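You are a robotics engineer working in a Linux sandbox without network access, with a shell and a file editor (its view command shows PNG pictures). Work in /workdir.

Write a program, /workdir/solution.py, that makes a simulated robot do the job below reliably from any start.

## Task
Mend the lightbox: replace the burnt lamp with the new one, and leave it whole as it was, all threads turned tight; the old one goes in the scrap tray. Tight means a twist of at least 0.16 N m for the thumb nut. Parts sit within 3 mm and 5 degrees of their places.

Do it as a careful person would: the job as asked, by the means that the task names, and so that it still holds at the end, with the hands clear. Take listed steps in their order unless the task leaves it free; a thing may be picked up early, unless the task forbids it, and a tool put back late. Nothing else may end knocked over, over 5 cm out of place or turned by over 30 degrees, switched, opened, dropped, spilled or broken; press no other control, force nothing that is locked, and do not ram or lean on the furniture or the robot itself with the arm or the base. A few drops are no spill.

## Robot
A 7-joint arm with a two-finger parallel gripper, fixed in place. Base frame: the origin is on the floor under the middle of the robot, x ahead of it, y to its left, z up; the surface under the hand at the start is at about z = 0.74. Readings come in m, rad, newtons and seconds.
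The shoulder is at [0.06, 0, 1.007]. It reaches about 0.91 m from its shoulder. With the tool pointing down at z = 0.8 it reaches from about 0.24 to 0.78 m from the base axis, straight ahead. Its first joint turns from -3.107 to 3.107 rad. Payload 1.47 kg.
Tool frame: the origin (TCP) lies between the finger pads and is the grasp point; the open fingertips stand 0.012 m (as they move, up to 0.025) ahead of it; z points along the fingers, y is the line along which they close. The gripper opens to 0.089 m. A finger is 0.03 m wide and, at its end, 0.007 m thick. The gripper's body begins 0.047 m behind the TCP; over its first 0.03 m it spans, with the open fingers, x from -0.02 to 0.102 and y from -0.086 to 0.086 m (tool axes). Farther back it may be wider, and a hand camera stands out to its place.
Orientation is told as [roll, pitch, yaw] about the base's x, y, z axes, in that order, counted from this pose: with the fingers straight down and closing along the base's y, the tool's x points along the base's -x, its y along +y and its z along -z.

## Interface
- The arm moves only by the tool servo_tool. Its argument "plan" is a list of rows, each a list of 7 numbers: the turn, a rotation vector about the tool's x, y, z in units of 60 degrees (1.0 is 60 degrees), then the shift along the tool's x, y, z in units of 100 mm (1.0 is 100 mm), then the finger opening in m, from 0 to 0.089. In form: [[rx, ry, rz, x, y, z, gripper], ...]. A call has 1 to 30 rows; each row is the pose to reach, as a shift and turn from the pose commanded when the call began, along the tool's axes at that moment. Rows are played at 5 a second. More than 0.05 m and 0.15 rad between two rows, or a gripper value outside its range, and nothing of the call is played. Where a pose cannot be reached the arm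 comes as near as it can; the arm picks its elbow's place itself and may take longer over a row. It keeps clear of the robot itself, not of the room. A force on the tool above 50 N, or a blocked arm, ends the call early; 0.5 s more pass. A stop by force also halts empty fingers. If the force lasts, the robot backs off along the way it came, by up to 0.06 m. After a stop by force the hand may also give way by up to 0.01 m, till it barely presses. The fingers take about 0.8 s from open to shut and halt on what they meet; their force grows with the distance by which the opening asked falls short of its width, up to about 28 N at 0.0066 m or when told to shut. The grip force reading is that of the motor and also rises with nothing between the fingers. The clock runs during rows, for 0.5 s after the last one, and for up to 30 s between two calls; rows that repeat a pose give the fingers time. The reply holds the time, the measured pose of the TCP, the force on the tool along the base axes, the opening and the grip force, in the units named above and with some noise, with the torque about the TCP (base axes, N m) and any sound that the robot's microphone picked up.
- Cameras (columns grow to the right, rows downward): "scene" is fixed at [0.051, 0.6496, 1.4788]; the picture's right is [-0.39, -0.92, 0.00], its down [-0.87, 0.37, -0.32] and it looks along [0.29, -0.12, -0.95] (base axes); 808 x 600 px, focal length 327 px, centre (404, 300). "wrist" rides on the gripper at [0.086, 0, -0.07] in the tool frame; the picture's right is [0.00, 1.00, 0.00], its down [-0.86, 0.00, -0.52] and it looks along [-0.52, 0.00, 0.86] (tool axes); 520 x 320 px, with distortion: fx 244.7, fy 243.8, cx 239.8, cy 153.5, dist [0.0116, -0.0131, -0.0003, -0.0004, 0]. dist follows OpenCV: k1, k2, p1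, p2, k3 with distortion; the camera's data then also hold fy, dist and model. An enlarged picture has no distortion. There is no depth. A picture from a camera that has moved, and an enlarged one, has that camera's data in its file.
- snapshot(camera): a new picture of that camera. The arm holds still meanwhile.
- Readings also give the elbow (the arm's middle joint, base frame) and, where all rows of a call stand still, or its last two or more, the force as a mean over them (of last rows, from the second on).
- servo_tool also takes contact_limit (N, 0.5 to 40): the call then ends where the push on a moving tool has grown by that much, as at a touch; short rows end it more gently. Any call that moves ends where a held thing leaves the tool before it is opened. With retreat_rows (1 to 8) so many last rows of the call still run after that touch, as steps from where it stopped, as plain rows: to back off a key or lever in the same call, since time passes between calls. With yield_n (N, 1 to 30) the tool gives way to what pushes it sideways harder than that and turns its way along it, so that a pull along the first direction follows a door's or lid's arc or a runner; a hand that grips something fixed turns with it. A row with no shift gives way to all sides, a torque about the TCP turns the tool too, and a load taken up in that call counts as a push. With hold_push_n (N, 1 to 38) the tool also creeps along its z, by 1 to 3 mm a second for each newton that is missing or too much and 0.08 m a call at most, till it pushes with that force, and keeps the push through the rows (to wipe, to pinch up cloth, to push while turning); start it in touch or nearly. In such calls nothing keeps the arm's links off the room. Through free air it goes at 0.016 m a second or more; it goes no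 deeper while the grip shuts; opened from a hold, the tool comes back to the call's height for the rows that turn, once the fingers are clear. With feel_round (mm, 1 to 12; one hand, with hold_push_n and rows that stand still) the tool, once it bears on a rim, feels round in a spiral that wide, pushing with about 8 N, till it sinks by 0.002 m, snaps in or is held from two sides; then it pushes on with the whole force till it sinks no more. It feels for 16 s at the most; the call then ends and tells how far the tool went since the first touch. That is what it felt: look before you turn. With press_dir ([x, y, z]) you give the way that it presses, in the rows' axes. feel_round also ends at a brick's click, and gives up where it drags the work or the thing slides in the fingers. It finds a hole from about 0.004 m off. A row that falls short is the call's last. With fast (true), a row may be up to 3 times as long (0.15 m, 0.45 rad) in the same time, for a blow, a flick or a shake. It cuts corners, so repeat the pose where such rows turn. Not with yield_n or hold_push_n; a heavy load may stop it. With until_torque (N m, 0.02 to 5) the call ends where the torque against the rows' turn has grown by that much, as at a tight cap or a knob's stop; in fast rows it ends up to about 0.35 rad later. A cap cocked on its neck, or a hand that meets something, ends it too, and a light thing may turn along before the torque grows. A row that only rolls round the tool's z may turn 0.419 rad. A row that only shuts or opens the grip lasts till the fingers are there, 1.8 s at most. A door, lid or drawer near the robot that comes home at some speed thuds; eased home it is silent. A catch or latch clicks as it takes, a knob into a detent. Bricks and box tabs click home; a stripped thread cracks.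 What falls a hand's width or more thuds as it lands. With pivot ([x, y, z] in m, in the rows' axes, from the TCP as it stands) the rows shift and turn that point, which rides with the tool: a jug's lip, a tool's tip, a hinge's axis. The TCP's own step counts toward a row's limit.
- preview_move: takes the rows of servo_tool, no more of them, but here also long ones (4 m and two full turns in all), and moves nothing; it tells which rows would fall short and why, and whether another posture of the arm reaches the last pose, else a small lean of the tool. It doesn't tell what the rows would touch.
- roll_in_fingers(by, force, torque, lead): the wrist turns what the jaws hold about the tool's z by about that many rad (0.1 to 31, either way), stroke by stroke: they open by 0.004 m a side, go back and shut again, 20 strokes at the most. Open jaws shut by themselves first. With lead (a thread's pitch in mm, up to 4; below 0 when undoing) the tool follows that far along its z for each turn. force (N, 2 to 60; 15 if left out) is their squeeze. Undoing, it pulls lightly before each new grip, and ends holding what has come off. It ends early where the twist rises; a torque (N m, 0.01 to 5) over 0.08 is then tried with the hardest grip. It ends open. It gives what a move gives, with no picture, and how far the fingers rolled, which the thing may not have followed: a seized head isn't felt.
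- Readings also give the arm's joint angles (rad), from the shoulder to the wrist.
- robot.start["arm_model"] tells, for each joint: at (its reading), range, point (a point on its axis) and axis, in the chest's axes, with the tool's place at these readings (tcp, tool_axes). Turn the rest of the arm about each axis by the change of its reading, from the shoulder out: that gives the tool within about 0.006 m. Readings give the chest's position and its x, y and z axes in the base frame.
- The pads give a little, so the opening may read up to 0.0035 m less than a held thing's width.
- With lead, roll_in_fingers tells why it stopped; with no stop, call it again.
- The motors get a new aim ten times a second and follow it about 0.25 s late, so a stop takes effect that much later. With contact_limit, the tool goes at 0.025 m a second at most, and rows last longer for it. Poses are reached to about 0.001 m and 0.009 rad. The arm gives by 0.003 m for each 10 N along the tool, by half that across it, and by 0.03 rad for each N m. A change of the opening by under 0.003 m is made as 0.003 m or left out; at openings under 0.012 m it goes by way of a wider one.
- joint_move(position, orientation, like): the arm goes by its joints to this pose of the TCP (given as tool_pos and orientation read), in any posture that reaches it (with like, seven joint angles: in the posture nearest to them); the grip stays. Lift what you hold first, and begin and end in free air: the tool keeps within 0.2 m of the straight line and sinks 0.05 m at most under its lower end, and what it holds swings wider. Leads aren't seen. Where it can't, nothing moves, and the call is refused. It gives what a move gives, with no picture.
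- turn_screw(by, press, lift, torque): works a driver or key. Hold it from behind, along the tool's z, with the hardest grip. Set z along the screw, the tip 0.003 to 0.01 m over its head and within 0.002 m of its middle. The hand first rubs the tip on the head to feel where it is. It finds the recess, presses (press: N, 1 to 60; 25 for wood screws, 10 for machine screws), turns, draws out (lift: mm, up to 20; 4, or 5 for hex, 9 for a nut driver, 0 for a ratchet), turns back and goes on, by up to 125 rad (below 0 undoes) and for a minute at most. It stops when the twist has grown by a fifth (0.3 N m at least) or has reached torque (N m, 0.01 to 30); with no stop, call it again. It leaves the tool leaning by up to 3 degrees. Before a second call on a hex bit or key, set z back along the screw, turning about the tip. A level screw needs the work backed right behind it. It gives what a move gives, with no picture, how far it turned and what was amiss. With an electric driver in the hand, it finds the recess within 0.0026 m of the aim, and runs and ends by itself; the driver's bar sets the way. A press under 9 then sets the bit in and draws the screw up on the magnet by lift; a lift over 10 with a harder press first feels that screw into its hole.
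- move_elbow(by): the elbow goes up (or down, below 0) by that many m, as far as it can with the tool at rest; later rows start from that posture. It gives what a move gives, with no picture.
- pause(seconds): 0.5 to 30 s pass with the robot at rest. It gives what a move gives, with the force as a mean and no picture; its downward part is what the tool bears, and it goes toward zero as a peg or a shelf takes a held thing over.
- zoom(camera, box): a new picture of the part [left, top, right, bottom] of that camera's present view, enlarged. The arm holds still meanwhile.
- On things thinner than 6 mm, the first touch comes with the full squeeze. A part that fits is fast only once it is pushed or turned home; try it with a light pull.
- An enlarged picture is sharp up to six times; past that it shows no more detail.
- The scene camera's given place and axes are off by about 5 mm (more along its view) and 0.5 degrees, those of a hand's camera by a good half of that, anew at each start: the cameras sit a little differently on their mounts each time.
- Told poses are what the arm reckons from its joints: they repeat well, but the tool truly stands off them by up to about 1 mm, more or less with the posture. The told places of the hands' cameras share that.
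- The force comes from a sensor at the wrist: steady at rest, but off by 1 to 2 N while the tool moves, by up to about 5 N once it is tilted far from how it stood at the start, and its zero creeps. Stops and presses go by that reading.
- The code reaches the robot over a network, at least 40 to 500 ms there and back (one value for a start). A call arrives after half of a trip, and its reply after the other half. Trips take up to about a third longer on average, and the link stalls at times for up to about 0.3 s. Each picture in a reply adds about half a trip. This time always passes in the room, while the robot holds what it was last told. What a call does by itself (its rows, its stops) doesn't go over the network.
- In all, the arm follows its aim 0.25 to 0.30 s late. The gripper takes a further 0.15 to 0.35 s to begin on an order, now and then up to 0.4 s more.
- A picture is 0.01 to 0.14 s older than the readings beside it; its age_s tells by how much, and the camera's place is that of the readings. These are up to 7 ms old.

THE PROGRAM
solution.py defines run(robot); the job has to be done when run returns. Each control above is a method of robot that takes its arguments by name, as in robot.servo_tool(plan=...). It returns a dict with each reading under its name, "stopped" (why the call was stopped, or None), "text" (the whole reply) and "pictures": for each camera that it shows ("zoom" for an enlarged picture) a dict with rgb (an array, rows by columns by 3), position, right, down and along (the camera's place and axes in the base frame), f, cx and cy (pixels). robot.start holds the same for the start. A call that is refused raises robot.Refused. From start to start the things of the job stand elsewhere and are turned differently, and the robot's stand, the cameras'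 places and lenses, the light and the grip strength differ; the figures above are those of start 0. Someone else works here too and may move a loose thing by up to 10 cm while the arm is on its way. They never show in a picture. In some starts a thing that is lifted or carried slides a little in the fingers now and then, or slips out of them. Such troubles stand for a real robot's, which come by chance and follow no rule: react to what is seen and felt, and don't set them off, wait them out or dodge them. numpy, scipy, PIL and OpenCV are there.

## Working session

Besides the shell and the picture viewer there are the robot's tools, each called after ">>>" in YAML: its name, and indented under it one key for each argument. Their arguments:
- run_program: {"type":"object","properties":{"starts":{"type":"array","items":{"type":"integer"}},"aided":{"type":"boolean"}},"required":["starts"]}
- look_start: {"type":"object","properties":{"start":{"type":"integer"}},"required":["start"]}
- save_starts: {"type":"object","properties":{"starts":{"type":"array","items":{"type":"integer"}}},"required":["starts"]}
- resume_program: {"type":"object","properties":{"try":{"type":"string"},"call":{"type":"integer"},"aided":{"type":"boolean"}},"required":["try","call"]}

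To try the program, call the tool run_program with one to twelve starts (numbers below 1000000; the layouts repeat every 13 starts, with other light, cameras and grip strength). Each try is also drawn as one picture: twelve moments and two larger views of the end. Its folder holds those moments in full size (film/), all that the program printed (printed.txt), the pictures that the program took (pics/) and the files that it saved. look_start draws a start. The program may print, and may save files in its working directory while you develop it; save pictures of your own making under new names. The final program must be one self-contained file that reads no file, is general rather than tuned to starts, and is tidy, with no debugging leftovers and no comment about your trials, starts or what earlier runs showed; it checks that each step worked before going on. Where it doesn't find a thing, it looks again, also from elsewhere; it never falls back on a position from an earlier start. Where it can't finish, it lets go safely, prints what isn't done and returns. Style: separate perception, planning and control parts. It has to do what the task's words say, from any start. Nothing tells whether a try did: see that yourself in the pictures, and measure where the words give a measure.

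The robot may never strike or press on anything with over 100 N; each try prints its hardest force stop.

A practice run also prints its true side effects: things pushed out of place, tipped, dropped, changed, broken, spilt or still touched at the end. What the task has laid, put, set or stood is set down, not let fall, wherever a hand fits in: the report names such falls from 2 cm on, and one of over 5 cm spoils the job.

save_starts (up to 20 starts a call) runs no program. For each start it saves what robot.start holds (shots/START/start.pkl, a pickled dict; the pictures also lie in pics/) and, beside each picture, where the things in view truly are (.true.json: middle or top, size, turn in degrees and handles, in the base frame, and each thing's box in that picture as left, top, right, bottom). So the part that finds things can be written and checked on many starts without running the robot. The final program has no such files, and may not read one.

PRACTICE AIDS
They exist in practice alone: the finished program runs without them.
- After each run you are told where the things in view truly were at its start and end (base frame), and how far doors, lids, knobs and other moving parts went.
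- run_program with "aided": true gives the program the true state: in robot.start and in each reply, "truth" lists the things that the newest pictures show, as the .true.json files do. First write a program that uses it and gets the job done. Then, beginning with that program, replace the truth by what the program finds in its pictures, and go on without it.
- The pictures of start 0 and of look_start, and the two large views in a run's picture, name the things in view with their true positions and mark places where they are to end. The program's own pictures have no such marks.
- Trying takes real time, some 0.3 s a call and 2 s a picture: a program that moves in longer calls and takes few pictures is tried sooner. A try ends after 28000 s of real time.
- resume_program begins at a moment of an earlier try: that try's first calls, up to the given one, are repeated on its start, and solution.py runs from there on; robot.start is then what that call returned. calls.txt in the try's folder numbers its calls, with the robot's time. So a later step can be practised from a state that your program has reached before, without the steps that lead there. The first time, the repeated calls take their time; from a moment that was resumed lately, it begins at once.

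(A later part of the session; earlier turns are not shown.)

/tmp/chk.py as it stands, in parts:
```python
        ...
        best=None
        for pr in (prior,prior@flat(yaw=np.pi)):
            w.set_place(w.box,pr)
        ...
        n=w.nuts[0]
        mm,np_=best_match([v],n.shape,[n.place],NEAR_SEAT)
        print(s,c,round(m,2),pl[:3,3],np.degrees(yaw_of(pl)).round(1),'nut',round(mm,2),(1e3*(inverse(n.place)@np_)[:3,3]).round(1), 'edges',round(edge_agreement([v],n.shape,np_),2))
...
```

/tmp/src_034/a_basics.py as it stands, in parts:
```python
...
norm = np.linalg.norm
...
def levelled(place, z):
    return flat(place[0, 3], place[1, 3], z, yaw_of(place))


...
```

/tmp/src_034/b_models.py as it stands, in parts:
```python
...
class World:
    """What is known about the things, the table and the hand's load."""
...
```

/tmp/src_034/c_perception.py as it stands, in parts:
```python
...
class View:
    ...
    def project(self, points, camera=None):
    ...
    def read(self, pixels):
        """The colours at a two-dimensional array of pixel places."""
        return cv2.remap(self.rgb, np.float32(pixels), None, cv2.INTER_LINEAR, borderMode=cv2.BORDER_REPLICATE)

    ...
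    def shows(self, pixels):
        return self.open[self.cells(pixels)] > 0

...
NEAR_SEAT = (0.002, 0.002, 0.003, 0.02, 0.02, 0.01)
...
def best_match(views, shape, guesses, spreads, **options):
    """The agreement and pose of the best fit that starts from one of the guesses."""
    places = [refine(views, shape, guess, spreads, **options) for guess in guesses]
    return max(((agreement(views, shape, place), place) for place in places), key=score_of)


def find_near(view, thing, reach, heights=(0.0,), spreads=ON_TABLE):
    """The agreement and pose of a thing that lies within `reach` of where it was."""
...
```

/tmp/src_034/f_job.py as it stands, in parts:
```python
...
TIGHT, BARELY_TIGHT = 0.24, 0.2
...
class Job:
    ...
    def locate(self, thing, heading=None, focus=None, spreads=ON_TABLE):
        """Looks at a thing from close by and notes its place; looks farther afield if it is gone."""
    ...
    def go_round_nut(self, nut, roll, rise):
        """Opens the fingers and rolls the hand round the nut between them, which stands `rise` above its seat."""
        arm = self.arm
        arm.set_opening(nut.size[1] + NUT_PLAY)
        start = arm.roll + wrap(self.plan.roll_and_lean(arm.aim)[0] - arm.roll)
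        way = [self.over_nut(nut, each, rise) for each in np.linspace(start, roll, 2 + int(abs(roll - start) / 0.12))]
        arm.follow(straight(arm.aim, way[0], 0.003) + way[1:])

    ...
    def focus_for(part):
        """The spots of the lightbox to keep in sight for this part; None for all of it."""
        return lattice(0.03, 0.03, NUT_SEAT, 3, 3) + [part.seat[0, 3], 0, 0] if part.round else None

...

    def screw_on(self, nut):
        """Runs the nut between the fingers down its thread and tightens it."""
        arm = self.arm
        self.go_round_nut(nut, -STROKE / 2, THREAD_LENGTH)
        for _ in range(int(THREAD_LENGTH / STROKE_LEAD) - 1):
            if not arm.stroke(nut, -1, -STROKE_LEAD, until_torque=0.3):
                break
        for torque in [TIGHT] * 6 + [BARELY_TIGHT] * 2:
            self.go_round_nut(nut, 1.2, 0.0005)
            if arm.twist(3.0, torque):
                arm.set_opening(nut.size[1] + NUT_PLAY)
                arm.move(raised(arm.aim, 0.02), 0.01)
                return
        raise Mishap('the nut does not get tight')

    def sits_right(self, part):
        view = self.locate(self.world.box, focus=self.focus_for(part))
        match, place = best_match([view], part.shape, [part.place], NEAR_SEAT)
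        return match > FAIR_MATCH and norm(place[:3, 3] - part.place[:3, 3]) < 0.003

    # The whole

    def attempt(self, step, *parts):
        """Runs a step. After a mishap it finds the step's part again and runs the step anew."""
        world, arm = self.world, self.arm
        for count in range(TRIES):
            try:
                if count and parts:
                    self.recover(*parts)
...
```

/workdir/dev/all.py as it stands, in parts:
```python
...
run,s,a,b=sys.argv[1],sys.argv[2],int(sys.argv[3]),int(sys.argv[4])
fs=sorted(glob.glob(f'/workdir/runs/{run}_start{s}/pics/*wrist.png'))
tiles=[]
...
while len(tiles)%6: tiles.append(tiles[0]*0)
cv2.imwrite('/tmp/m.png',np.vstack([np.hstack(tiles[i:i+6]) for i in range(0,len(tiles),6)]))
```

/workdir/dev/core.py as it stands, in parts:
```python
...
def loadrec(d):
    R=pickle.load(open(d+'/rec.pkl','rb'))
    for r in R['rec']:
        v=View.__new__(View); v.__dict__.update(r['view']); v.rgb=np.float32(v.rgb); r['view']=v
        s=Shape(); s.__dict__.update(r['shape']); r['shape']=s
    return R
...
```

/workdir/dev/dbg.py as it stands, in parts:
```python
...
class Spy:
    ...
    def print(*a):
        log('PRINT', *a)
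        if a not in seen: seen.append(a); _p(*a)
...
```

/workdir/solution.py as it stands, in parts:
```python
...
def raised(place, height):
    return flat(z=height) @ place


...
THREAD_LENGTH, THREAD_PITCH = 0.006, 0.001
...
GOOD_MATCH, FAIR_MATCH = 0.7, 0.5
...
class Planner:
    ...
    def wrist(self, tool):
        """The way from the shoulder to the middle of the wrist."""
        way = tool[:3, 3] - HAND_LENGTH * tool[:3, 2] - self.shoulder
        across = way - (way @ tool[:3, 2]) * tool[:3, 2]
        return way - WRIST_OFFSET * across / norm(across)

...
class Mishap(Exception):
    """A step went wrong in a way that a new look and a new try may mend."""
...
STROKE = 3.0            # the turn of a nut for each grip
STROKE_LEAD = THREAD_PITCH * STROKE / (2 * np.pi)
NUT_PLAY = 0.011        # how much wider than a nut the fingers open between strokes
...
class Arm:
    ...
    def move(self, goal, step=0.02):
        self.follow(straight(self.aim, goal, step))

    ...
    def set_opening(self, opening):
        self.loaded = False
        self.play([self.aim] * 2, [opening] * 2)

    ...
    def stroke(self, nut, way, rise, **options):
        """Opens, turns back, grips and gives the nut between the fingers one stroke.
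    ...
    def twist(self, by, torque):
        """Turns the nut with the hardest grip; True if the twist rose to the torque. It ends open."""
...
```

```bash
cd /workdir; cat > /tmp/chk2.py <<'E'
exec(open('/workdir/dev/core.py').read())
pos=[];neg=[]
for d in sorted(glob.glob('/workdir/runs/0[23]*_start*')):
    if not os.path.exists(d+'/rec.pkl'): continue
    try: R=loadrec(d)
    except Exception as e: continue
    ev=[];part=None;n=0;level=None;k=0
    for l in open(d+'/log.txt'):
        m=re.match(r'#(\d+)',l)
        if m: n=int(m[1])
        if l.startswith('   calib'): level=float(l.split('level')[1])
        if l.startswith('> sits_right'): part=l.split("'")[1]
        elif part and '= check' in l: ev.append((part,n,l.strip())); part=None
    if level is None: continue
    w=World()
    for part,n,l in ev:
        rs=[r for r in R['rec'] if r['n']==n and r['thing']=='lightbox']
        if not rs or part not in('thumb nut','face frame'): continue
        r=max(rs,key=lambda r:r['result'][0]); v=r['view']; box=levelled(r['result'][1],level)
        res=[]
        for nut in w.nuts:
            nut.place=box@nut.seat
            if not v.shows(v.project(nut.place[None,:3,3]))[0]: continue
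            m,pl=find_near(v,nut,0.004); m0,pl0=best_match([v],nut.shape,[nut.place],NEAR_SEAT)
            res.append((round(m,2),round(1e3*norm(pl[:3,3]-nut.place[:3,3]),1),round(m0,2),round(1e3*norm(pl0[:3,3]-nut.place[:3,3]),1),norm(v.camera[:2,3]-nut.place[:2,3])))
        if not res: continue
        if part=='thumb nut': pos.append((min(res,key=lambda x:x[4])[:4],d[-11:],n))
        else: neg+= [(x[:4],d[-11:],n) for x in res]
print(len(pos),'pos'); [print(p) for p in sorted(pos)[:8]]; print('worst off'); [print(p) for p in sorted(pos,key=lambda p:-p[0][1])[:4]]
print(len(neg),'neg'); [print(p) for p in sorted(neg)[::-1][:8]]
E
python /tmp/chk2.py 2>&1 | sed 's/np.float64//g; s/np.float32//g'
```

```text
56 pos
(((0.28), (1.5), (0.25), (0.8)), '023_start14', 363)
(((0.31), (1.2), (0.31), (0.2)), '023_start19', 304)
(((0.32), (3.9), (0.3), (0.5)), '023_start20', 306)
(((0.34), (2.2), (0.26), (0.6)), '023_start24', 287)
(((0.35), (1.7), (0.32), (0.4)), '023_start23', 321)
(((0.36), (1.8), (0.37), (0.2)), '023_start19', 306)
(((0.4), (2.3), (0.4), (0.7)), '023_start19', 407)
(((0.67), (0.2), (0.63), (1.4)), '023_start21', 349)
worst off
(((0.32), (3.9), (0.3), (0.5)), '023_start20', 306)
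(((0.4), (2.3), (0.4), (0.7)), '023_start19', 407)
(((0.34), (2.2), (0.26), (0.6)), '023_start24', 287)
(((0.36), (1.8), (0.37), (0.2)), '023_start19', 306)
48 neg
(((0.52), (4.3), (0.47), (1.6)), '029_start26', 262)
(((0.52), (4.3), (0.4), (0.4)), '029_start34', 278)
(((0.51), (6.0), (0.55), (0.4)), '029_start35', 287)
(((0.46), (3.7), (0.46), (1.0)), '029_start33', 259)
(((0.44), (3.6), (0.46), (1.0)), '023_start20', 259)
(((0.44), (2.6), (0.35), (0.6)), '029_start32', 247)
(((0.44), (1.9), (0.42), (0.6)), '029_start25', 232)
(((0.43), (4.8), (0.41), (0.7)), '029_start31', 261)
```

```bash
cd /workdir; sed -i "s#runs/0\[23\]\*_start\*#runs/0[23][0-9]_start*#; s#    if not os.path.exists(d+'/rec.pkl'): continue#    if not os.path.exists(d+'/rec.pkl') or int(d.split('/')[-1][:3])<24: continue#" /tmp/chk2.py; python /tmp/chk2.py 2>&1 | sed 's/np.float64//g; s/np.float32//g' | head -14
sed -i 's/mm,np_=best_match(\[v\],n.shape,\[n.place\],NEAR_SEAT)/mm,np_=find_near(v,n,0.004)/; s/for pr in (prior,prior@flat(yaw=np.pi)):/for pr in (prior,):/' /tmp/chk.py; python /tmp/chk.py
```

```text
30 pos
(((0.7), (1.1), (0.77), (0.4)), '029_start32', 343)
(((0.75), (0.5), (0.74), (1.3)), '035_start73', 319)
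(((0.76), (0.2), (0.77), (0.3)), '029_start34', 325)
(((0.77), (0.3), (0.77), (0.4)), '029_start35', 381)
(((0.8), (0.5), (0.87), (0.4)), '029_start26', 357)
(((0.81), (0.1), (0.83), (1.9)), '032_start42', 381)
(((0.84), (0.2), (0.83), (0.6)), '029_start31', 357)
(((0.85), (0.4), (0.87), (0.9)), '029_start29', 386)
worst off
(((0.7), (1.1), (0.77), (0.4)), '029_start32', 343)
(((0.86), (1.0), (0.9), (1.2)), '035_start70', 363)
(((0.96), (0.7), (0.93), (1.1)), '029_start27', 349)
(((0.8), (0.5), (0.87), (0.4)), '029_start26', 357)
70 353 0.64 [0.6311 0.1049 0.7415] 14.2 nut 0.96 [-2.  -0.7  0.1] edges 0.96
70 355 0.86 [0.6293 0.1047 0.7408] 13.9 nut 0.92 [-0.2 -0.4  0.1] edges 0.92
70 458 0.87 [0.6295 0.1048 0.7407] 14.2 nut 0.96 [ 0.1 -0.2  0.1] edges 0.96
73 339 0.75 [0.2968 0.5649 0.7401] 18.7 nut 0.69 [-0.4  0.  -0. ] edges 0.69
73 341 0.56 [0.2976 0.565  0.7407] 18.7 nut 0.7 [-1.4  0.1 -0. ] edges 0.7
73 456 0.82 [0.2971 0.5645 0.7403] 18.6 nut 0.72 [-0.4 -0.   0. ] edges 0.72
```

```bash
cd /workdir; python - <<'E'
exec(open('/workdir/dev/ed.py').read())
s=open('src/f_job.py').read()
a=s.index('    def screw_on(self, nut):'); b=s.index('    # The whole')
s=s[:a]+'''    def screw_on(self, nut):
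        """Runs the nut between the fingers down its thread and tightens it; its turns tell how far down it is."""
        arm, left = self.arm, THREAD_LENGTH
        self.go_round_nut(nut, -STROKE / 2, left)
        while left > 2 * STROKE_LEAD and arm.stroke(nut, -1, -STROKE_LEAD, until_torque=0.3):
            left -= STROKE_LEAD
        for torque in [TIGHT] * 6 + [BARELY_TIGHT] * 2:
            self.go_round_nut(nut, 1.2, 0.0005)
            if arm.twist(STROKE, torque):
                break
            left -= STROKE_LEAD
        else:
            raise Mishap('the nut does not get tight')
        arm.set_opening(nut.size[1] + NUT_PLAY)
        arm.move(raised(arm.aim, 0.02), 0.01)
        if left > 0.002:
            raise Mishap('the nut got tight before it was down')

    def sits_right(self, part):
        """Whether a new view shows the part in its seat; of a nut it tells only that it is on its stud."""
        view = self.locate(self.world.box, focus=self.focus_for(part))
        if part.round:
            match, place = find_near(view, part, 0.004)
        else:
            match, place = best_match([view], part.shape, [part.place], NEAR_SEAT)
        return match > FAIR_MATCH and norm(place[:3, 3] - part.place[:3, 3]) < 0.003

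'''+s[b:]
open('src/f_job.py','w').write(s)
E
dev/mk.sh final; diff /tmp/final_034.py solution.py; awk 'length>120' solution.py | wc -l; python -m pyflakes solution.py 2>&1 | head
```

```text
2076 /workdir/solution.py
1990,1995c1990,1994
<         """Runs the nut between the fingers down its thread and tightens it."""
<         arm = self.arm
<         self.go_round_nut(nut, -STROKE / 2, THREAD_LENGTH)
<         for _ in range(int(THREAD_LENGTH / STROKE_LEAD) - 1):
<             if not arm.stroke(nut, -1, -STROKE_LEAD, until_torque=0.3):
<                 break
---
>         """Runs the nut between the fingers down its thread and tightens it; its turns tell how far down it is."""
>         arm, left = self.arm, THREAD_LENGTH
>         self.go_round_nut(nut, -STROKE / 2, left)
>         while left > 2 * STROKE_LEAD and arm.stroke(nut, -1, -STROKE_LEAD, until_torque=0.3):
>             left -= STROKE_LEAD
1998,2002c1997,2005
<             if arm.twist(3.0, torque):
<                 arm.set_opening(nut.size[1] + NUT_PLAY)
<                 arm.move(raised(arm.aim, 0.02), 0.01)
<                 return
<         raise Mishap('the nut does not get tight')
---
>             if arm.twist(STROKE, torque):
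>                 break
>             left -= STROKE_LEAD
>         else:
>             raise Mishap('the nut does not get tight')
>         arm.set_opening(nut.size[1] + NUT_PLAY)
>         arm.move(raised(arm.aim, 0.02), 0.01)
>         if left > 0.002:
>             raise Mishap('the nut got tight before it was down')
2004a2008
>         """Whether a new view shows the part in its seat; of a nut it tells only that it is on its stud."""
2006c2010,2013
<         match, place = best_match([view], part.shape, [part.place], NEAR_SEAT)
---
>         if part.round:
>             match, place = find_near(view, part, 0.004)
>         else:
>             match, place = best_match([view], part.shape, [part.place], NEAR_SEAT)
0
python3.13: No module named pyflakes
```

>>> run_program:
  starts: [67,74,75,76,77,78,79,81,82,83,84,85]

```text
start 67: the program ran to its end; ended at 1067 s after 347 calls; force stops 0; side effects: none; picture: runs/036_start67/film.png
truly, at the start (base frame, m): lightbox housing middle [0.712, 0.123, 0.768], turned -5.0 degrees; new lamp middle [0.64, -0.059, 0.75], turned 149.0 degrees; sign face middle [0.712, 0.123, 0.765], turned -5.0 degrees; face frame middle [0.712, 0.123, 0.779], turned -5.0 degrees; thumb nut middle [0.606, 0.132, 0.791], turned -5.0 degrees; thumb nut middle [0.818, 0.114, 0.791], turned -5.0 degrees; scrap tray top [0.49, 0.243, 0.744], turned -45.0 degrees; scrap tray middle [0.49, 0.243, 0.752], turned -45.0 degrees; brown mailer right inner wall middle [0.323, 0.331, 0.741], turned to 0.0 degrees (shut 90.0, open 0.0); brown mailer right wall top middle [0.299, 0.355, 0.741], turned to 0.0 degrees (shut 90.0, open 0.0); brown mailer right back ear middle [0.333, 0.45, 0.741], turned to 0.0 degrees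 (shut 90.0, open 0.0); brown mailer right outer wall middle [0.274, 0.38, 0.741], turned to 0.0 degrees (shut 90.0, open 0.0); brown mailer right lid wing middle [0.391, 0.525, 0.741], turned to 0.0 degrees (shut 90.0, open 0.0); brown mailer right front ear middle [0.204, 0.321, 0.741], turned to -0.0 degrees (shut 90.0, open 0.0); brown mailer back wall middle [0.244, 0.541, 0.741], turned to -0.0 degrees (shut 90.0, open 0.0); brown mailer middle [0.179, 0.476, 0.741], turned -45.0 degrees
truly, at the end (base frame, m): lightbox housing middle [0.712, 0.122, 0.768], turned -5.0 degrees; sign face middle [0.712, 0.122, 0.765], turned -4.0 degrees; face frame middle [0.712, 0.123, 0.779], turned -5.0 degrees; thumb nut middle [0.607, 0.131, 0.791], turned 5.0 degrees; thumb nut middle [0.818, 0.114, 0.791], turned -5.0 degrees; burnt lamp middle [0.49, 0.244, 0.754], turned 45.0 degrees; scrap tray top [0.49, 0.243, 0.744], turned -45.0 degrees; scrap tray middle [0.49, 0.243, 0.752], turned -45.0 degrees; brown mailer right inner wall middle [0.323, 0.331, 0.741], turned to 0.0 degrees (shut 90.0, open 0.0); brown mailer right wall top middle [0.299, 0.355, 0.741], turned to 0.0 degrees (shut 90.0, open 0.0)
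truly, parts that move: brown mailer right inner wall turns from 90 (shut) to 0 (open) degrees: 0 at the start, 0 to 0 on the way, 0 at the end; brown mailer right wall top turns from 90 (shut) to 0 (open) degrees: 0 at the start, 0 to 0 on the way, 0 at the end; brown mailer right back ear turns from 90 (shut) to 0 (open) degrees: 0 at the start, 0 to 0 on the way, 0 at the end; brown mailer right outer wall turns from 90 (shut) to 0 (open) degrees: 0 at the start, 0 to 0 on the way, 0 at the end; brown mailer right lid wing turns from 90 (shut) to 0 (open) degrees: 0 at the start, 0 to 0 on the way, 0 at the end; brown mailer right front ear turns from 90 (shut) to 0 (open) degrees: -0 at the start, -0 to -0 on the way, -0 at the end; brown mailer back wall turns from 90 (shut) to 0 (open) degrees: -0 at the start, -0 to -0 on the way, -0 at the end; brown mailer lid turns from 90 (shut) to 0 (open) degrees: -0 at the start, -0 to -0 on the way, -0 at the end
The lightbox is mended.

start 74: the program ran to its end; ended at 1119 s after 394 calls; force stops 0; side effects: none; picture: runs/036_start74/film.png
truly, at the start (base frame, m): lightbox housing middle [0.75, 0.144, 0.768], turned -46.0 degrees; new lamp middle [0.895, -0.066, 0.75], turned 28.0 degrees; sign face middle [0.75, 0.144, 0.765], turned -46.0 degrees; face frame middle [0.75, 0.144, 0.779], turned -46.0 degrees; thumb nut middle [0.676, 0.221, 0.791], turned -46.0 degrees; thumb nut middle [0.823, 0.067, 0.791], turned -46.0 degrees; scrap tray top [0.561, 0.243, 0.744], turned -45.0 degrees; scrap tray middle [0.561, 0.243, 0.752], turned -45.0 degrees
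truly, at the end (base frame, m): lightbox housing middle [0.749, 0.144, 0.768], turned -46.0 degrees; sign face middle [0.749, 0.145, 0.765], turned -46.0 degrees; face frame middle [0.75, 0.145, 0.779], turned -46.0 degrees; thumb nut middle [0.676, 0.221, 0.791], turned -61.0 degrees; thumb nut middle [0.823, 0.067, 0.791], turned -47.0 degrees; burnt lamp middle [0.56, 0.248, 0.754], turned 45.0 degrees; scrap tray top [0.561, 0.246, 0.744], turned -45.0 degrees; scrap tray middle [0.561, 0.246, 0.752], turned -45.0 degrees; brown mailer right inner wall middle [0.394, 0.331, 0.741], turned to 0.0 degrees (shut 90.0, open 0.0); brown mailer right wall top middle [0.369, 0.355, 0.741], turned to 0.0 degrees (shut 90.0, open 0.0); brown mailer right front ear middle [0.274, 0.321, 0.741], turned to -0.0 degrees (shut 90.0, open 0.0)
truly, parts that move: brown mailer right inner wall turns from 90 (shut) to 0 (open) degrees: 0 at the start, 0 to 0 on the way, 0 at the end; brown mailer right wall top turns from 90 (shut) to 0 (open) degrees: 0 at the start, 0 to 0 on the way, 0 at the end; brown mailer right outer wall turns from 90 (shut) to 0 (open) degrees: 0 at the start, 0 to 0 on the way, 0 at the end; brown mailer right back ear turns from 90 (shut) to 0 (open) degrees: 0 at the start, 0 to 0 on the way, 0 at the end; brown mailer right front ear turns from 90 (shut) to 0 (open) degrees: -0 at the start, -0 to -0 on the way, -0 at the end; brown mailer right lid wing turns from 90 (shut) to 0 (open) degrees: 0 at the start, 0 to 0 on the way, 0 at the end; brown mailer back wall turns from 90 (shut) to 0 (open) degrees: -0 at the start, -0 to -0 on the way, -0 at the end; brown mailer front wall turns from 90 (shut) to 0 (open) degrees: 0 at the start, 0 to 0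 on the way, 0 at the end
Mishap: it slipped out of the fingers
The lightbox is mended.

start 75: the program ran to its end; ended at 992 s after 357 calls; force stops 0; side effects: none; picture: runs/036_start75/film.png
truly, at the start (base frame, m): lightbox housing middle [0.644, -0.085, 0.768], turned -29.0 degrees; new lamp middle [0.718, 0.078, 0.75], turned 79.0 degrees; sign face middle [0.644, -0.085, 0.765], turned -29.0 degrees; face frame middle [0.644, -0.085, 0.779], turned -29.0 degrees; thumb nut middle [0.551, -0.034, 0.791], turned -29.0 degrees; thumb nut middle [0.736, -0.136, 0.791], turned -29.0 degrees; scrap tray top [0.607, 0.207, 0.744], turned 127.0 degrees
truly, at the end (base frame, m): lightbox housing middle [0.643, -0.086, 0.768], turned -29.0 degrees; sign face middle [0.643, -0.086, 0.765], turned -29.0 degrees; face frame middle [0.643, -0.085, 0.779], turned -29.0 degrees; thumb nut middle [0.551, -0.035, 0.791], turned -39.0 degrees; thumb nut middle [0.736, -0.137, 0.791], turned -86.0 degrees; burnt lamp middle [0.606, 0.207, 0.754], turned 38.0 degrees; scrap tray top [0.607, 0.207, 0.744], turned 127.0 degrees; scrap tray middle [0.607, 0.207, 0.752], turned 127.0 degrees
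truly, parts that move: brown mailer right inner wall turns from 90 (shut) to 0 (open) degrees: 0 at the start, 0 to 0 on the way, 0 at the end; brown mailer right wall top turns from 90 (shut) to 0 (open) degrees: 0 at the start, 0 to 0 on the way, 0 at the end; brown mailer right back ear turns from 90 (shut) to 0 (open) degrees: 0 at the start, 0 to 0 on the way, 0 at the end; brown mailer right outer wall turns from 90 (shut) to 0 (open) degrees: 0 at the start, 0 to 0 on the way, 0 at the end; brown mailer right lid wing turns from 90 (shut) to 0 (open) degrees: 0 at the start, 0 to 0 on the way, 0 at the end; brown mailer back wall turns from 90 (shut) to 0 (open) degrees: -0 at the start, -0 to -0 on the way, -0 at the end; brown mailer right front ear turns from 90 (shut) to 0 (open) degrees: -0 at the start, -0 to -0 on the way, -0 at the end; brown mailer front wall turns from 90 (shut) to 0 (open) degrees: 0 at the start, 0 to 0 on the way, 0 at the end
The lightbox is mended.

start 76: the program ran to its end; ended at 1065 s after 349 calls; force stops 0; side effects: none; picture: runs/036_start76/film.png
truly, at the start (base frame, m): lightbox housing middle [0.637, 0.187, 0.768], turned -65.0 degrees; new lamp middle [0.527, 0.045, 0.75], turned 33.0 degrees; sign face middle [0.637, 0.187, 0.765], turned -65.0 degrees; face frame middle [0.637, 0.187, 0.779], turned -65.0 degrees; thumb nut middle [0.592, 0.282, 0.791], turned -65.0 degrees; thumb nut middle [0.682, 0.091, 0.791], turned -65.0 degrees; scrap tray top [0.384, 0.349, 0.744], turned -45.0 degrees; scrap tray middle [0.384, 0.349, 0.752], turned -45.0 degrees
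truly, at the end (base frame, m): lightbox housing middle [0.637, 0.186, 0.768], turned -64.0 degrees; sign face middle [0.637, 0.187, 0.765], turned -64.0 degrees; face frame middle [0.637, 0.187, 0.779], turned -64.0 degrees; thumb nut middle [0.591, 0.282, 0.791], turned -72.0 degrees; thumb nut middle [0.683, 0.091, 0.791], turned -51.0 degrees; burnt lamp middle [0.382, 0.35, 0.754], turned 45.0 degrees; scrap tray top [0.384, 0.349, 0.744], turned -45.0 degrees; scrap tray middle [0.384, 0.349, 0.752], turned -45.0 degrees; leaflet middle [0.753, 0.41, 0.873], turned -54.0 degrees
truly, parts that move: brown mailer right inner wall turns from 90 (shut) to 0 (open) degrees: 0 at the start, 0 to 0 on the way, 0 at the end; brown mailer right wall top turns from 90 (shut) to 0 (open) degrees: 0 at the start, 0 to 0 on the way, 0 at the end; brown mailer right back ear turns from 90 (shut) to 0 (open) degrees: 0 at the start, 0 to 0 on the way, 0 at the end; brown mailer right lid wing turns from 90 (shut) to 0 (open) degrees: 0 at the start, 0 to 0 on the way, 0 at the end; brown mailer right outer wall turns from 90 (shut) to 0 (open) degrees: 0 at the start, 0 to 0 on the way, 0 at the end; brown mailer right front ear turns from 90 (shut) to 0 (open) degrees: -0 at the start, -0 to -0 on the way, -0 at the end; brown mailer front wall turns from 90 (shut) to 0 (open) degrees: 0 at the start, 0 to 0 on the way, 0 at the end; brown mailer back wall turns from 90 (shut) to 0 (open) degrees: -0 at the start, -0 to -0 on the way, -0 at the end
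The lightbox is mended.

start 77: the program ran to its end; ended at 956 s after 343 calls; force stops 0; side effects: none; picture: runs/036_start77/film.png
truly, at the start (base frame, m): lightbox housing middle [0.632, 0.003, 0.768], turned -25.0 degrees; new lamp middle [0.715, 0.206, 0.75], turned -45.0 degrees; sign face middle [0.632, 0.003, 0.765], turned -25.0 degrees; face frame middle [0.632, 0.003, 0.779], turned -25.0 degrees; thumb nut middle [0.535, 0.048, 0.791], turned -25.0 degrees; thumb nut middle [0.728, -0.041, 0.791], turned -25.0 degrees; scrap tray top [0.525, 0.278, 0.744], turned -45.0 degrees; brown mailer right front ear middle [0.239, 0.356, 0.741], turned to -0.0 degrees (shut 90.0, open 0.0); brown mailer right inner wall middle [0.358, 0.367, 0.741], turned to 0.0 degrees (shut 90.0, open 0.0); brown mailer right wall top middle [0.334, 0.391, 0.741], turned to 0.0 degrees (shut 90.0, open 0.0); brown mailer right outer wall middle [0.309, 0.415, 0.741], turned to 0.0 degrees (shut 90.0, open 0.0); brown mailer front wall middle [0.148, 0.445, 0.741], turned to 0.0 degrees (shut 90.0, open 0.0); scrap tray middle [0.525, 0.278, 0.752], turned -45.0 degrees; brown mailer right back ear middle [0.369, 0.486, 0.741], turned to 0.0 degrees (shut 90.0, open 0.0); brown mailer middle [0.214, 0.511, 0.741], turned -45.0 degrees; brown mailer back wall middle [0.28, 0.577, 0.741], turned to -0.0 degrees (shut 90.0, open 0.0)
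truly, at the end (base frame, m): lightbox housing middle [0.632, 0.002, 0.768], turned -25.0 degrees; sign face middle [0.632, 0.003, 0.765], turned -25.0 degrees; face frame middle [0.632, 0.003, 0.779], turned -25.0 degrees; thumb nut middle [0.535, 0.047, 0.791], turned -39.0 degrees; thumb nut middle [0.728, -0.042, 0.791], turned -47.0 degrees; burnt lamp middle [0.525, 0.28, 0.754], turned 46.0 degrees; scrap tray top [0.525, 0.278, 0.744], turned -45.0 degrees; scrap tray middle [0.525, 0.278, 0.752], turned -45.0 degrees
truly, parts that move: brown mailer right front ear turns from 90 (shut) to 0 (open) degrees: -0 at the start, -0 to -0 on the way, -0 at the end; brown mailer right inner wall turns from 90 (shut) to 0 (open) degrees: 0 at the start, 0 to 0 on the way, 0 at the end; brown mailer right wall top turns from 90 (shut) to 0 (open) degrees: 0 at the start, 0 to 0 on the way, 0 at the end; brown mailer right outer wall turns from 90 (shut) to 0 (open) degrees: 0 at the start, 0 to 0 on the way, 0 at the end; brown mailer front wall turns from 90 (shut) to 0 (open) degrees: 0 at the start, 0 to 0 on the way, 0 at the end; brown mailer right back ear turns from 90 (shut) to 0 (open) degrees: 0 at the start, 0 to 0 on the way, 0 at the end; brown mailer back wall turns from 90 (shut) to 0 (open) degrees: -0 at the start, -0 to -0 on the way, -0 at the end; brown mailer right lid wing turns from 90 (shut) to 0 (open) degrees: 0 at the start, 0 to 0 on the way, 0 at the end
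The lightbox is mended.

start 78: the program ran to its end; ended at 1192 s after 430 calls; force stops 0; side effects: none; picture: runs/036_start78/film.png
truly, at the start (base frame, m): lightbox housing middle [0.442, 0.549, 0.768], turned -14.0 degrees; new lamp middle [0.673, 0.468, 0.75], turned -91.0 degrees; sign face middle [0.442, 0.549, 0.765], turned -14.0 degrees; face frame middle [0.442, 0.549, 0.779], turned -14.0 degrees; thumb nut middle [0.339, 0.575, 0.791], turned -14.0 degrees; thumb nut middle [0.545, 0.524, 0.791], turned -14.0 degrees; scrap tray top [0.225, 0.518, 0.744], turned 0.0 degrees; scrap tray middle [0.225, 0.518, 0.752], turned 0.0 degrees; brown mailer right inner wall middle [0.044, 0.462, 0.741], turned to 0.0 degrees (shut 90.0, open 0.0); brown mailer right wall top middle [0.01, 0.462, 0.741], turned to 0.0 degrees (shut 90.0, open 0.0)
truly, at the end (base frame, m): lightbox housing middle [0.442, 0.55, 0.768], turned -14.0 degrees; sign face middle [0.441, 0.55, 0.765], turned -14.0 degrees; face frame middle [0.442, 0.55, 0.779], turned -14.0 degrees; thumb nut middle [0.339, 0.575, 0.791], turned 84.0 degrees; thumb nut middle [0.545, 0.524, 0.791], turned -23.0 degrees; burnt lamp middle [0.224, 0.518, 0.754], turned 90.0 degrees; scrap tray top [0.225, 0.518, 0.744], turned 0.0 degrees; scrap tray middle [0.225, 0.518, 0.752], turned 0.0 degrees; brown mailer right inner wall middle [0.044, 0.462, 0.741], turned to 0.0 degrees (shut 90.0, open 0.0); brown mailer right wall top middle [0.01, 0.462, 0.741], turned to 0.0 degrees (shut 90.0, open 0.0)
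truly, parts that move: brown mailer right inner wall turns from 90 (shut) to 0 (open) degrees: 0 at the start, 0 to 0 on the way, 0 at the end; brown mailer right wall top turns from 90 (shut) to 0 (open) degrees: 0 at the start, 0 to 0 on the way, 0 at the end; brown mailer right outer wall turns from 90 (shut) to 0 (open) degrees: 0 at the start, 0 to 0 on the way, 0 at the end; brown mailer right back ear turns from 90 (shut) to 0 (open) degrees: 0 at the start, 0 to 0 on the way, 0 at the end; brown mailer right lid wing turns from 90 (shut) to 0 (open) degrees: 0 at the start, 0 to 0 on the way, 0 at the end; brown mailer right front ear turns from 90 (shut) to 0 (open) degrees: -0 at the start, -0 to -0 on the way, -0 at the end; brown mailer back wall turns from 90 (shut) to 0 (open) degrees: -0 at the start, -0 to -0 on the way, -0 at the end; brown mailer front wall turns from 90 (shut) to 0 (open) degrees: 0 at the start, 0 to 0 on the way, 0 at the end
Mishap: something came up with the thumb nut
Mishap: it slipped out of the fingers
The lightbox is mended.

start 79: the program ran to its end; ended at 998 s after 359 calls; force stops 0; side effects: none; picture: runs/036_start79/film.png
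truly, at the start (base frame, m): lightbox housing middle [0.631, 0.099, 0.768], turned -20.0 degrees; new lamp middle [0.845, 0.035, 0.75], turned -155.0 degrees; sign face middle [0.631, 0.099, 0.765], turned -20.0 degrees; face frame middle [0.631, 0.099, 0.779], turned -20.0 degrees; thumb nut middle [0.531, 0.136, 0.791], turned -20.0 degrees; thumb nut middle [0.731, 0.063, 0.791], turned -20.0 degrees; scrap tray top [0.455, 0.278, 0.744], turned -45.0 degrees
truly, at the end (base frame, m): lightbox housing middle [0.631, 0.1, 0.768], turned -20.0 degrees; sign face middle [0.631, 0.1, 0.765], turned -20.0 degrees; face frame middle [0.631, 0.1, 0.779], turned -20.0 degrees; thumb nut middle [0.531, 0.136, 0.791], turned -24.0 degrees; thumb nut middle [0.731, 0.064, 0.791], turned -14.0 degrees; burnt lamp middle [0.456, 0.278, 0.754], turned 45.0 degrees; scrap tray top [0.455, 0.278, 0.744], turned -45.0 degrees; scrap tray middle [0.455, 0.278, 0.752], turned -45.0 degrees
truly, parts that move: brown mailer right inner wall turns from 90 (shut) to 0 (open) degrees: 0 at the start, 0 to 0 on the way, 0 at the end; brown mailer right back ear turns from 90 (shut) to 0 (open) degrees: 0 at the start, 0 to 0 on the way, 0 at the end; brown mailer right wall top turns from 90 (shut) to 0 (open) degrees: 0 at the start, 0 to 0 on the way, 0 at the end; brown mailer right lid wing turns from 90 (shut) to 0 (open) degrees: 0 at the start, 0 to 0 on the way, 0 at the end; brown mailer right outer wall turns from 90 (shut) to 0 (open) degrees: 0 at the start, 0 to 0 on the way, 0 at the end; brown mailer right front ear turns from 90 (shut) to 0 (open) degrees: -0 at the start, -0 to -0 on the way, -0 at the end; brown mailer back wall turns from 90 (shut) to 0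 (open) degrees: -0 at the start, -0 to -0 on the way, -0 at the end; brown mailer front wall turns from 90 (shut) to 0 (open) degrees: 0 at the start, 0 to 0 on the way, 0 at the end
The lightbox is mended.

start 81: the program ran to its end; ended at 925 s after 342 calls; force stops 0; side effects: none; picture: runs/036_start81/film.png
truly, at the start (base frame, m): lightbox housing middle [0.643, 0.233, 0.768], turned -81.0 degrees; new lamp middle [0.722, 0.03, 0.75], turned -154.0 degrees; sign face middle [0.643, 0.233, 0.765], turned -81.0 degrees; face frame middle [0.643, 0.233, 0.779], turned -81.0 degrees; thumb nut middle [0.626, 0.337, 0.791], turned -81.0 degrees; thumb nut middle [0.66, 0.128, 0.791], turned -81.0 degrees; scrap tray top [0.384, 0.349, 0.744], turned -45.0 degrees
truly, at the end (base frame, m): lightbox housing middle [0.644, 0.233, 0.768], turned -81.0 degrees; sign face middle [0.644, 0.232, 0.765], turned -81.0 degrees; face frame middle [0.644, 0.232, 0.779], turned -81.0 degrees; thumb nut middle [0.627, 0.337, 0.791], turned -76.0 degrees; thumb nut middle [0.661, 0.128, 0.791], turned -88.0 degrees; burnt lamp middle [0.384, 0.35, 0.754], turned -135.0 degrees; scrap tray top [0.384, 0.349, 0.744], turned -45.0 degrees; scrap tray middle [0.384, 0.349, 0.752], turned -45.0 degrees; brown mailer right inner wall middle [0.217, 0.437, 0.741], turned to 0.0 degrees (shut 90.0, open 0.0)
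truly, parts that move: brown mailer right inner wall turns from 90 (shut) to 0 (open) degrees: 0 at the start, 0 to 0 on the way, 0 at the end; brown mailer right back ear turns from 90 (shut) to 0 (open) degrees: 0 at the start, 0 to 0 on the way, 0 at the end; brown mailer right wall top turns from 90 (shut) to 0 (open) degrees: 0 at the start, 0 to 0 on the way, 0 at the end; brown mailer right lid wing turns from 90 (shut) to 0 (open) degrees: 0 at the start, 0 to 0 on the way, 0 at the end; brown mailer right outer wall turns from 90 (shut) to 0 (open) degrees: 0 at the start, 0 to 0 on the way, 0 at the end; brown mailer right front ear turns from 90 (shut) to 0 (open) degrees: -0 at the start, -0 to -0 on the way, -0 at the end; brown mailer back wall turns from 90 (shut) to 0 (open) degrees: -0 at the start, -0 to -0 on the way, -0 at the end; brown mailer lid turns from 90 (shut) to 0 (open) degrees: -0 at the start, -0 to -0 on the way, -0 at the end
The lightbox is mended.

start 82: the program ran to its end; ended at 1104 s after 372 calls; force stops 0; side effects: none; picture: runs/036_start82/film.png
truly, at the start (base frame, m): lightbox housing middle [0.709, 0.06, 0.768], turned 0.0 degrees; new lamp middle [0.886, -0.097, 0.75], turned 68.0 degrees; sign face middle [0.709, 0.06, 0.765], turned 0.0 degrees; face frame middle [0.709, 0.06, 0.779], turned 0.0 degrees; thumb nut middle [0.603, 0.06, 0.791], turned 0.0 degrees; thumb nut middle [0.815, 0.06, 0.791], turned 0.0 degrees; scrap tray top [0.525, 0.207, 0.744], turned -45.0 degrees; scrap tray middle [0.525, 0.207, 0.752], turned -45.0 degrees
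truly, at the end (base frame, m): lightbox housing middle [0.709, 0.06, 0.768], turned 0.0 degrees; sign face middle [0.708, 0.06, 0.765], turned 0.0 degrees; face frame middle [0.709, 0.06, 0.779], turned 0.0 degrees; thumb nut middle [0.603, 0.06, 0.791], turned 149.0 degrees; thumb nut middle [0.815, 0.06, 0.791], turned -7.0 degrees; burnt lamp middle [0.524, 0.207, 0.754], turned 45.0 degrees; scrap tray top [0.525, 0.207, 0.744], turned -45.0 degrees; scrap tray middle [0.525, 0.207, 0.752], turned -45.0 degrees; brown mailer right inner wall middle [0.358, 0.296, 0.741], turned to 0.0 degrees (shut 90.0, open 0.0); brown mailer right wall top middle [0.334, 0.32, 0.741], turned to 0.0 degrees (shut 90.0, open 0.0); brown mailer right outer wall middle [0.309, 0.345, 0.741], turned to 0.0 degrees (shut 90.0, open 0.0); brown mailer right front ear middle [0.239, 0.285, 0.741], turned to -0.0 degrees (shut 90.0, open 0.0); leaflet middle [0.868, 0.271, 0.873], turned -41.0 degrees; brown mailer right back ear middle [0.369, 0.415, 0.741], turned to 0.0 degrees (shut 90.0, open 0.0)
truly, parts that move: brown mailer right inner wall turns from 90 (shut) to 0 (open) degrees: 0 at the start, 0 to 0 on the way, 0 at the end; brown mailer right wall top turns from 90 (shut) to 0 (open) degrees: 0 at the start, 0 to 0 on the way, 0 at the end; brown mailer right outer wall turns from 90 (shut) to 0 (open) degrees: 0 at the start, 0 to 0 on the way, 0 at the end; brown mailer right back ear turns from 90 (shut) to 0 (open) degrees: 0 at the start, 0 to 0 on the way, 0 at the end; brown mailer right lid wing turns from 90 (shut) to 0 (open) degrees: 0 at the start, 0 to 0 on the way, 0 at the end; brown mailer back wall turns from 90 (shut) to 0 (open) degrees: -0 at the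 start, -0 to -0 on the way, -0 at the end; brown mailer right front ear turns from 90 (shut) to 0 (open) degrees: -0 at the start, -0 to -0 on the way, -0 at the end; brown mailer lid turns from 90 (shut) to 0 (open) degrees: -0 at the start, -0 to -0 on the way, -0 at the end
The lightbox is mended.

start 83: the program ran to its end; ended at 1114 s after 372 calls; force stops 0; side effects: none; picture: runs/036_start83/film.png
truly, at the start (base frame, m): lightbox housing middle [0.698, 0.063, 0.768], turned 19.0 degrees; new lamp middle [0.838, -0.027, 0.75], turned -120.0 degrees; sign face middle [0.698, 0.063, 0.765], turned 19.0 degrees; face frame middle [0.698, 0.063, 0.779], turned 19.0 degrees; thumb nut middle [0.598, 0.029, 0.791], turned 19.0 degrees; thumb nut middle [0.799, 0.097, 0.791], turned 19.0 degrees; scrap tray top [0.561, 0.243, 0.744], turned -45.0 degrees; scrap tray middle [0.561, 0.243, 0.752], turned -45.0 degrees; brown mailer right inner wall middle [0.394, 0.331, 0.741], turned to 0.0 degrees (shut 90.0, open 0.0); brown mailer right wall top middle [0.369, 0.355, 0.741], turned to 0.0 degrees (shut 90.0, open 0.0); brown mailer right front ear middle [0.274, 0.321, 0.741], turned to -0.0 degrees (shut 90.0, open 0.0); brown mailer right outer wall middle [0.345, 0.38, 0.741], turned to 0.0 degrees (shut 90.0, open 0.0); brown mailer right back ear middle [0.404, 0.45, 0.741], turned to 0.0 degrees (shut 90.0, open 0.0)
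truly, at the end (base frame, m): lightbox housing middle [0.698, 0.064, 0.768], turned 19.0 degrees; sign face middle [0.699, 0.064, 0.765], turned 19.0 degrees; face frame middle [0.698, 0.064, 0.779], turned 19.0 degrees; thumb nut middle [0.598, 0.03, 0.791], turned 47.0 degrees; thumb nut middle [0.799, 0.098, 0.791], turned 2.0 degrees; burnt lamp middle [0.56, 0.245, 0.754], turned 45.0 degrees; scrap tray top [0.561, 0.243, 0.744], turned -45.0 degrees; scrap tray middle [0.561, 0.243, 0.752], turned -45.0 degrees; brown mailer right inner wall middle [0.394, 0.331, 0.741], turned to 0.0 degrees (shut 90.0, open 0.0); brown mailer right wall top middle [0.369, 0.355, 0.741], turned to 0.0 degrees (shut 90.0, open 0.0); brown mailer right front ear middle [0.274, 0.321, 0.741], turned to -0.0 degrees (shut 90.0, open 0.0); brown mailer right outer wall middle [0.345, 0.38, 0.741], turned to 0.0 degrees (shut 90.0, open 0.0)
truly, parts that move: brown mailer right inner wall turns from 90 (shut) to 0 (open) degrees: 0 at the start, 0 to 0 on the way, 0 at the end; brown mailer right wall top turns from 90 (shut) to 0 (open) degrees: 0 at the start, 0 to 0 on the way, 0 at the end; brown mailer right front ear turns from 90 (shut) to 0 (open) degrees: -0 at the start, -0 to -0 on the way, -0 at the end; brown mailer right outer wall turns from 90 (shut) to 0 (open) degrees: 0 at the start, 0 to 0 on the way, 0 at the end; brown mailer right back ear turns from 90 (shut) to 0 (open) degrees: 0 at the start, 0 to 0 on the way, 0 at the end; brown mailer right lid wing turns from 90 (shut) to 0 (open) degrees: 0 at the start, 0 to 0 on the way, 0 at the end; brown mailer back wall turns from 90 (shut) to 0 (open) degrees: -0 at the start, -0 to -0 on the way, -0 at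 the end; brown mailer front wall turns from 90 (shut) to 0 (open) degrees: 0 at the start, 0 to 0 on the way, 0 at the end
The lightbox is mended.

start 84: the program ran to its end; ended at 1030 s after 351 calls; force stops 0; side effects: none; picture: runs/036_start84/film.png
truly, at the start (base frame, m): lightbox housing middle [0.553, 0.182, 0.768], turned -34.0 degrees; new lamp middle [0.75, 0.223, 0.75], turned -81.0 degrees; sign face middle [0.553, 0.182, 0.765], turned -34.0 degrees; face frame middle [0.553, 0.182, 0.779], turned -34.0 degrees; thumb nut middle [0.465, 0.241, 0.791], turned -34.0 degrees; thumb nut middle [0.641, 0.122, 0.791], turned -34.0 degrees; scrap tray top [0.455, 0.419, 0.744], turned -45.0 degrees; brown mailer right inner wall middle [0.287, 0.508, 0.741], turned to 0.0 degrees (shut 90.0, open 0.0); brown mailer right front ear middle [0.168, 0.497, 0.741], turned to -0.0 degrees (shut 90.0, open 0.0); brown mailer right wall top middle [0.263, 0.532, 0.741], turned to 0.0 degrees (shut 90.0, open 0.0); brown mailer right outer wall middle [0.239, 0.557, 0.741], turned to 0.0 degrees (shut 90.0, open 0.0); scrap tray middle [0.455, 0.419, 0.752], turned -45.0 degrees; brown mailer right back ear middle [0.298, 0.627, 0.741], turned to 0.0 degrees (shut 90.0, open 0.0); brown mailer front wall middle [0.077, 0.587, 0.741], turned to 0.0 degrees (shut 90.0, open 0.0); brown mailer middle [0.143, 0.652, 0.741], turned -45.0 degrees; brown mailer back wall middle [0.209, 0.718, 0.741], turned to -0.0 degrees (shut 90.0, open 0.0)
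truly, at the end (base frame, m): lightbox housing middle [0.552, 0.181, 0.768], turned -34.0 degrees; sign face middle [0.552, 0.181, 0.765], turned -34.0 degrees; face frame middle [0.552, 0.181, 0.779], turned -33.0 degrees; thumb nut middle [0.464, 0.24, 0.791], turned -37.0 degrees; thumb nut middle [0.641, 0.122, 0.791], turned -50.0 degrees; burnt lamp middle [0.455, 0.421, 0.754], turned 45.0 degrees; scrap tray top [0.455, 0.419, 0.744], turned -45.0 degrees; scrap tray middle [0.455, 0.419, 0.752], turned -45.0 degrees
truly, parts that move: brown mailer right inner wall turns from 90 (shut) to 0 (open) degrees: 0 at the start, 0 to 0 on the way, 0 at the end; brown mailer right front ear turns from 90 (shut) to 0 (open) degrees: -0 at the start, -0 to -0 on the way, -0 at the end; brown mailer right wall top turns from 90 (shut) to 0 (open) degrees: 0 at the start, 0 to 0 on the way, 0 at the end; brown mailer right outer wall turns from 90 (shut) to 0 (open) degrees: 0 at the start, 0 to 0 on the way, 0 at the end; brown mailer right back ear turns from 90 (shut) to 0 (open) degrees: 0 at the start, 0 to 0 on the way, 0 at the end; brown mailer front wall turns from 90 (shut) to 0 (open) degrees: 0 at the start, 0 to 0 on the way, 0 at the end; brown mailer back wall turns from 90 (shut) to 0 (open) degrees: -0 at the start, -0 to -0 on the way, -0 at the end; brown mailer right lid wing turns from 90 (shut) to 0 (open) degrees: 0 at the start, 0 to 0 on the way, 0 at the end
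The lightbox is mended.

start 85: the program ran to its end; ended at 1078 s after 387 calls; force stops 0; side effects: none; picture: runs/036_start85/film.png
truly, at the start (base frame, m): lightbox housing middle [0.728, -0.108, 0.768], turned -63.0 degrees; new lamp middle [0.909, -0.006, 0.75], turned 22.0 degrees; sign face middle [0.728, -0.108, 0.765], turned -63.0 degrees; face frame middle [0.728, -0.108, 0.779], turned -63.0 degrees; thumb nut middle [0.68, -0.013, 0.791], turned -63.0 degrees; thumb nut middle [0.777, -0.202, 0.791], turned -63.0 degrees; scrap tray top [0.557, 0.096, 0.744], turned 123.0 degrees; brown mailer right inner wall middle [0.394, 0.261, 0.741], turned to 0.0 degrees (shut 90.0, open 0.0); scrap tray middle [0.557, 0.096, 0.752], turned 123.0 degrees; brown mailer right wall top middle [0.369, 0.285, 0.741], turned to 0.0 degrees (shut 90.0, open 0.0); brown mailer right outer wall middle [0.345, 0.309, 0.741], turned to 0.0 degrees (shut 90.0, open 0.0); brown mailer right front ear middle [0.274, 0.25, 0.741], turned to -0.0 degrees (shut 90.0, open 0.0); brown mailer right back ear middle [0.404, 0.38, 0.741], turned to 0.0 degrees (shut 90.0, open 0.0); brown mailer right lid wing middle [0.462, 0.454, 0.741], turned to 0.0 degrees (shut 90.0, open 0.0); brown mailer middle [0.249, 0.405, 0.741], turned -45.0 degrees; brown mailer front wall middle [0.184, 0.339, 0.741], turned to 0.0 degrees (shut 90.0, open 0.0)
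truly, at the end (base frame, m): lightbox housing middle [0.728, -0.107, 0.768], turned -63.0 degrees; sign face middle [0.728, -0.107, 0.765], turned -63.0 degrees; face frame middle [0.728, -0.107, 0.779], turned -63.0 degrees; thumb nut middle [0.68, -0.013, 0.791], turned -65.0 degrees; thumb nut middle [0.776, -0.202, 0.791], turned -86.0 degrees; burnt lamp middle [0.557, 0.095, 0.754], turned 33.0 degrees; scrap tray top [0.557, 0.096, 0.744], turned 123.0 degrees; scrap tray middle [0.557, 0.096, 0.752], turned 123.0 degrees
truly, parts that move: brown mailer right inner wall turns from 90 (shut) to 0 (open) degrees: 0 at the start, 0 to 0 on the way, 0 at the end; brown mailer right wall top turns from 90 (shut) to 0 (open) degrees: 0 at the start, 0 to 0 on the way, 0 at the end; brown mailer right outer wall turns from 90 (shut) to 0 (open) degrees: 0 at the start, 0 to 0 on the way, 0 at the end; brown mailer right front ear turns from 90 (shut) to 0 (open) degrees: -0 at the start, -0 to -0 on the way, -0 at the end; brown mailer right back ear turns from 90 (shut) to 0 (open) degrees: 0 at the start, 0 to 0 on the way, 0 at the end; brown mailer right lid wing turns from 90 (shut) to 0 (open) degrees: 0 at the start, 0 to 0 on the way, 0 at the end; brown mailer front wall turns from 90 (shut) to 0 (open) degrees: 0 at the start, 0 to 0 on the way, 0 at the end; brown mailer lid turns from 90 (shut) to 0 (open) degrees: -0 at the start, -0 to -0 on the way, -0 at the end
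Mishap: it slipped out of the fingers
The lightbox is mended.
```

```bash
cd /workdir; cp solution.py /tmp/final_036.py; rm -rf /tmp/src_036; cp -r src /tmp/src_036; cat > dev/lamps.py <<'E'
"""lamps.py RUN...: for each try, the last wrist picture with the lamp's LEDs up the middle."""
import sys,glob,cv2,numpy as np,os
tiles=[]
for run in sys.argv[1:]:
  for d in sorted(glob.glob(f'/workdir/runs/{run}_start*')):
    for f in sorted(glob.glob(d+'/pics/*wrist.png'))[::-1]:
        im=cv2.imread(f); s=np.float32(im[90:250,225:262]); b,g,r=np.moveaxis(s,-1,0)
        m=np.uint8((r>1.25*b)&(g>1.15*b)&(r<1.3*g)&(g>90))
        n,_,st,_=cv2.connectedComponentsWithStats(m)
        if sum(6<a<90 for a in st[1:,4])>=7: break
    im=im[:,90:410].copy(); cv2.putText(im,d.split('start')[1]+' '+os.path.basename(f)[:3],(3,18),0,.6,(0,255,0),2); tiles.append(cv2.resize(im,(240,240),interpolation=cv2.INTER_AREA))
while len(tiles)%6: tiles.append(tiles[0]*0)
cv2.imwrite('/tmp/m.png',np.vstack([np.hstack(tiles[i:i+6]) for i in range(0,len(tiles),6)]))
E
python dev/lamps.py 036 034
```

```text
(no output)
```

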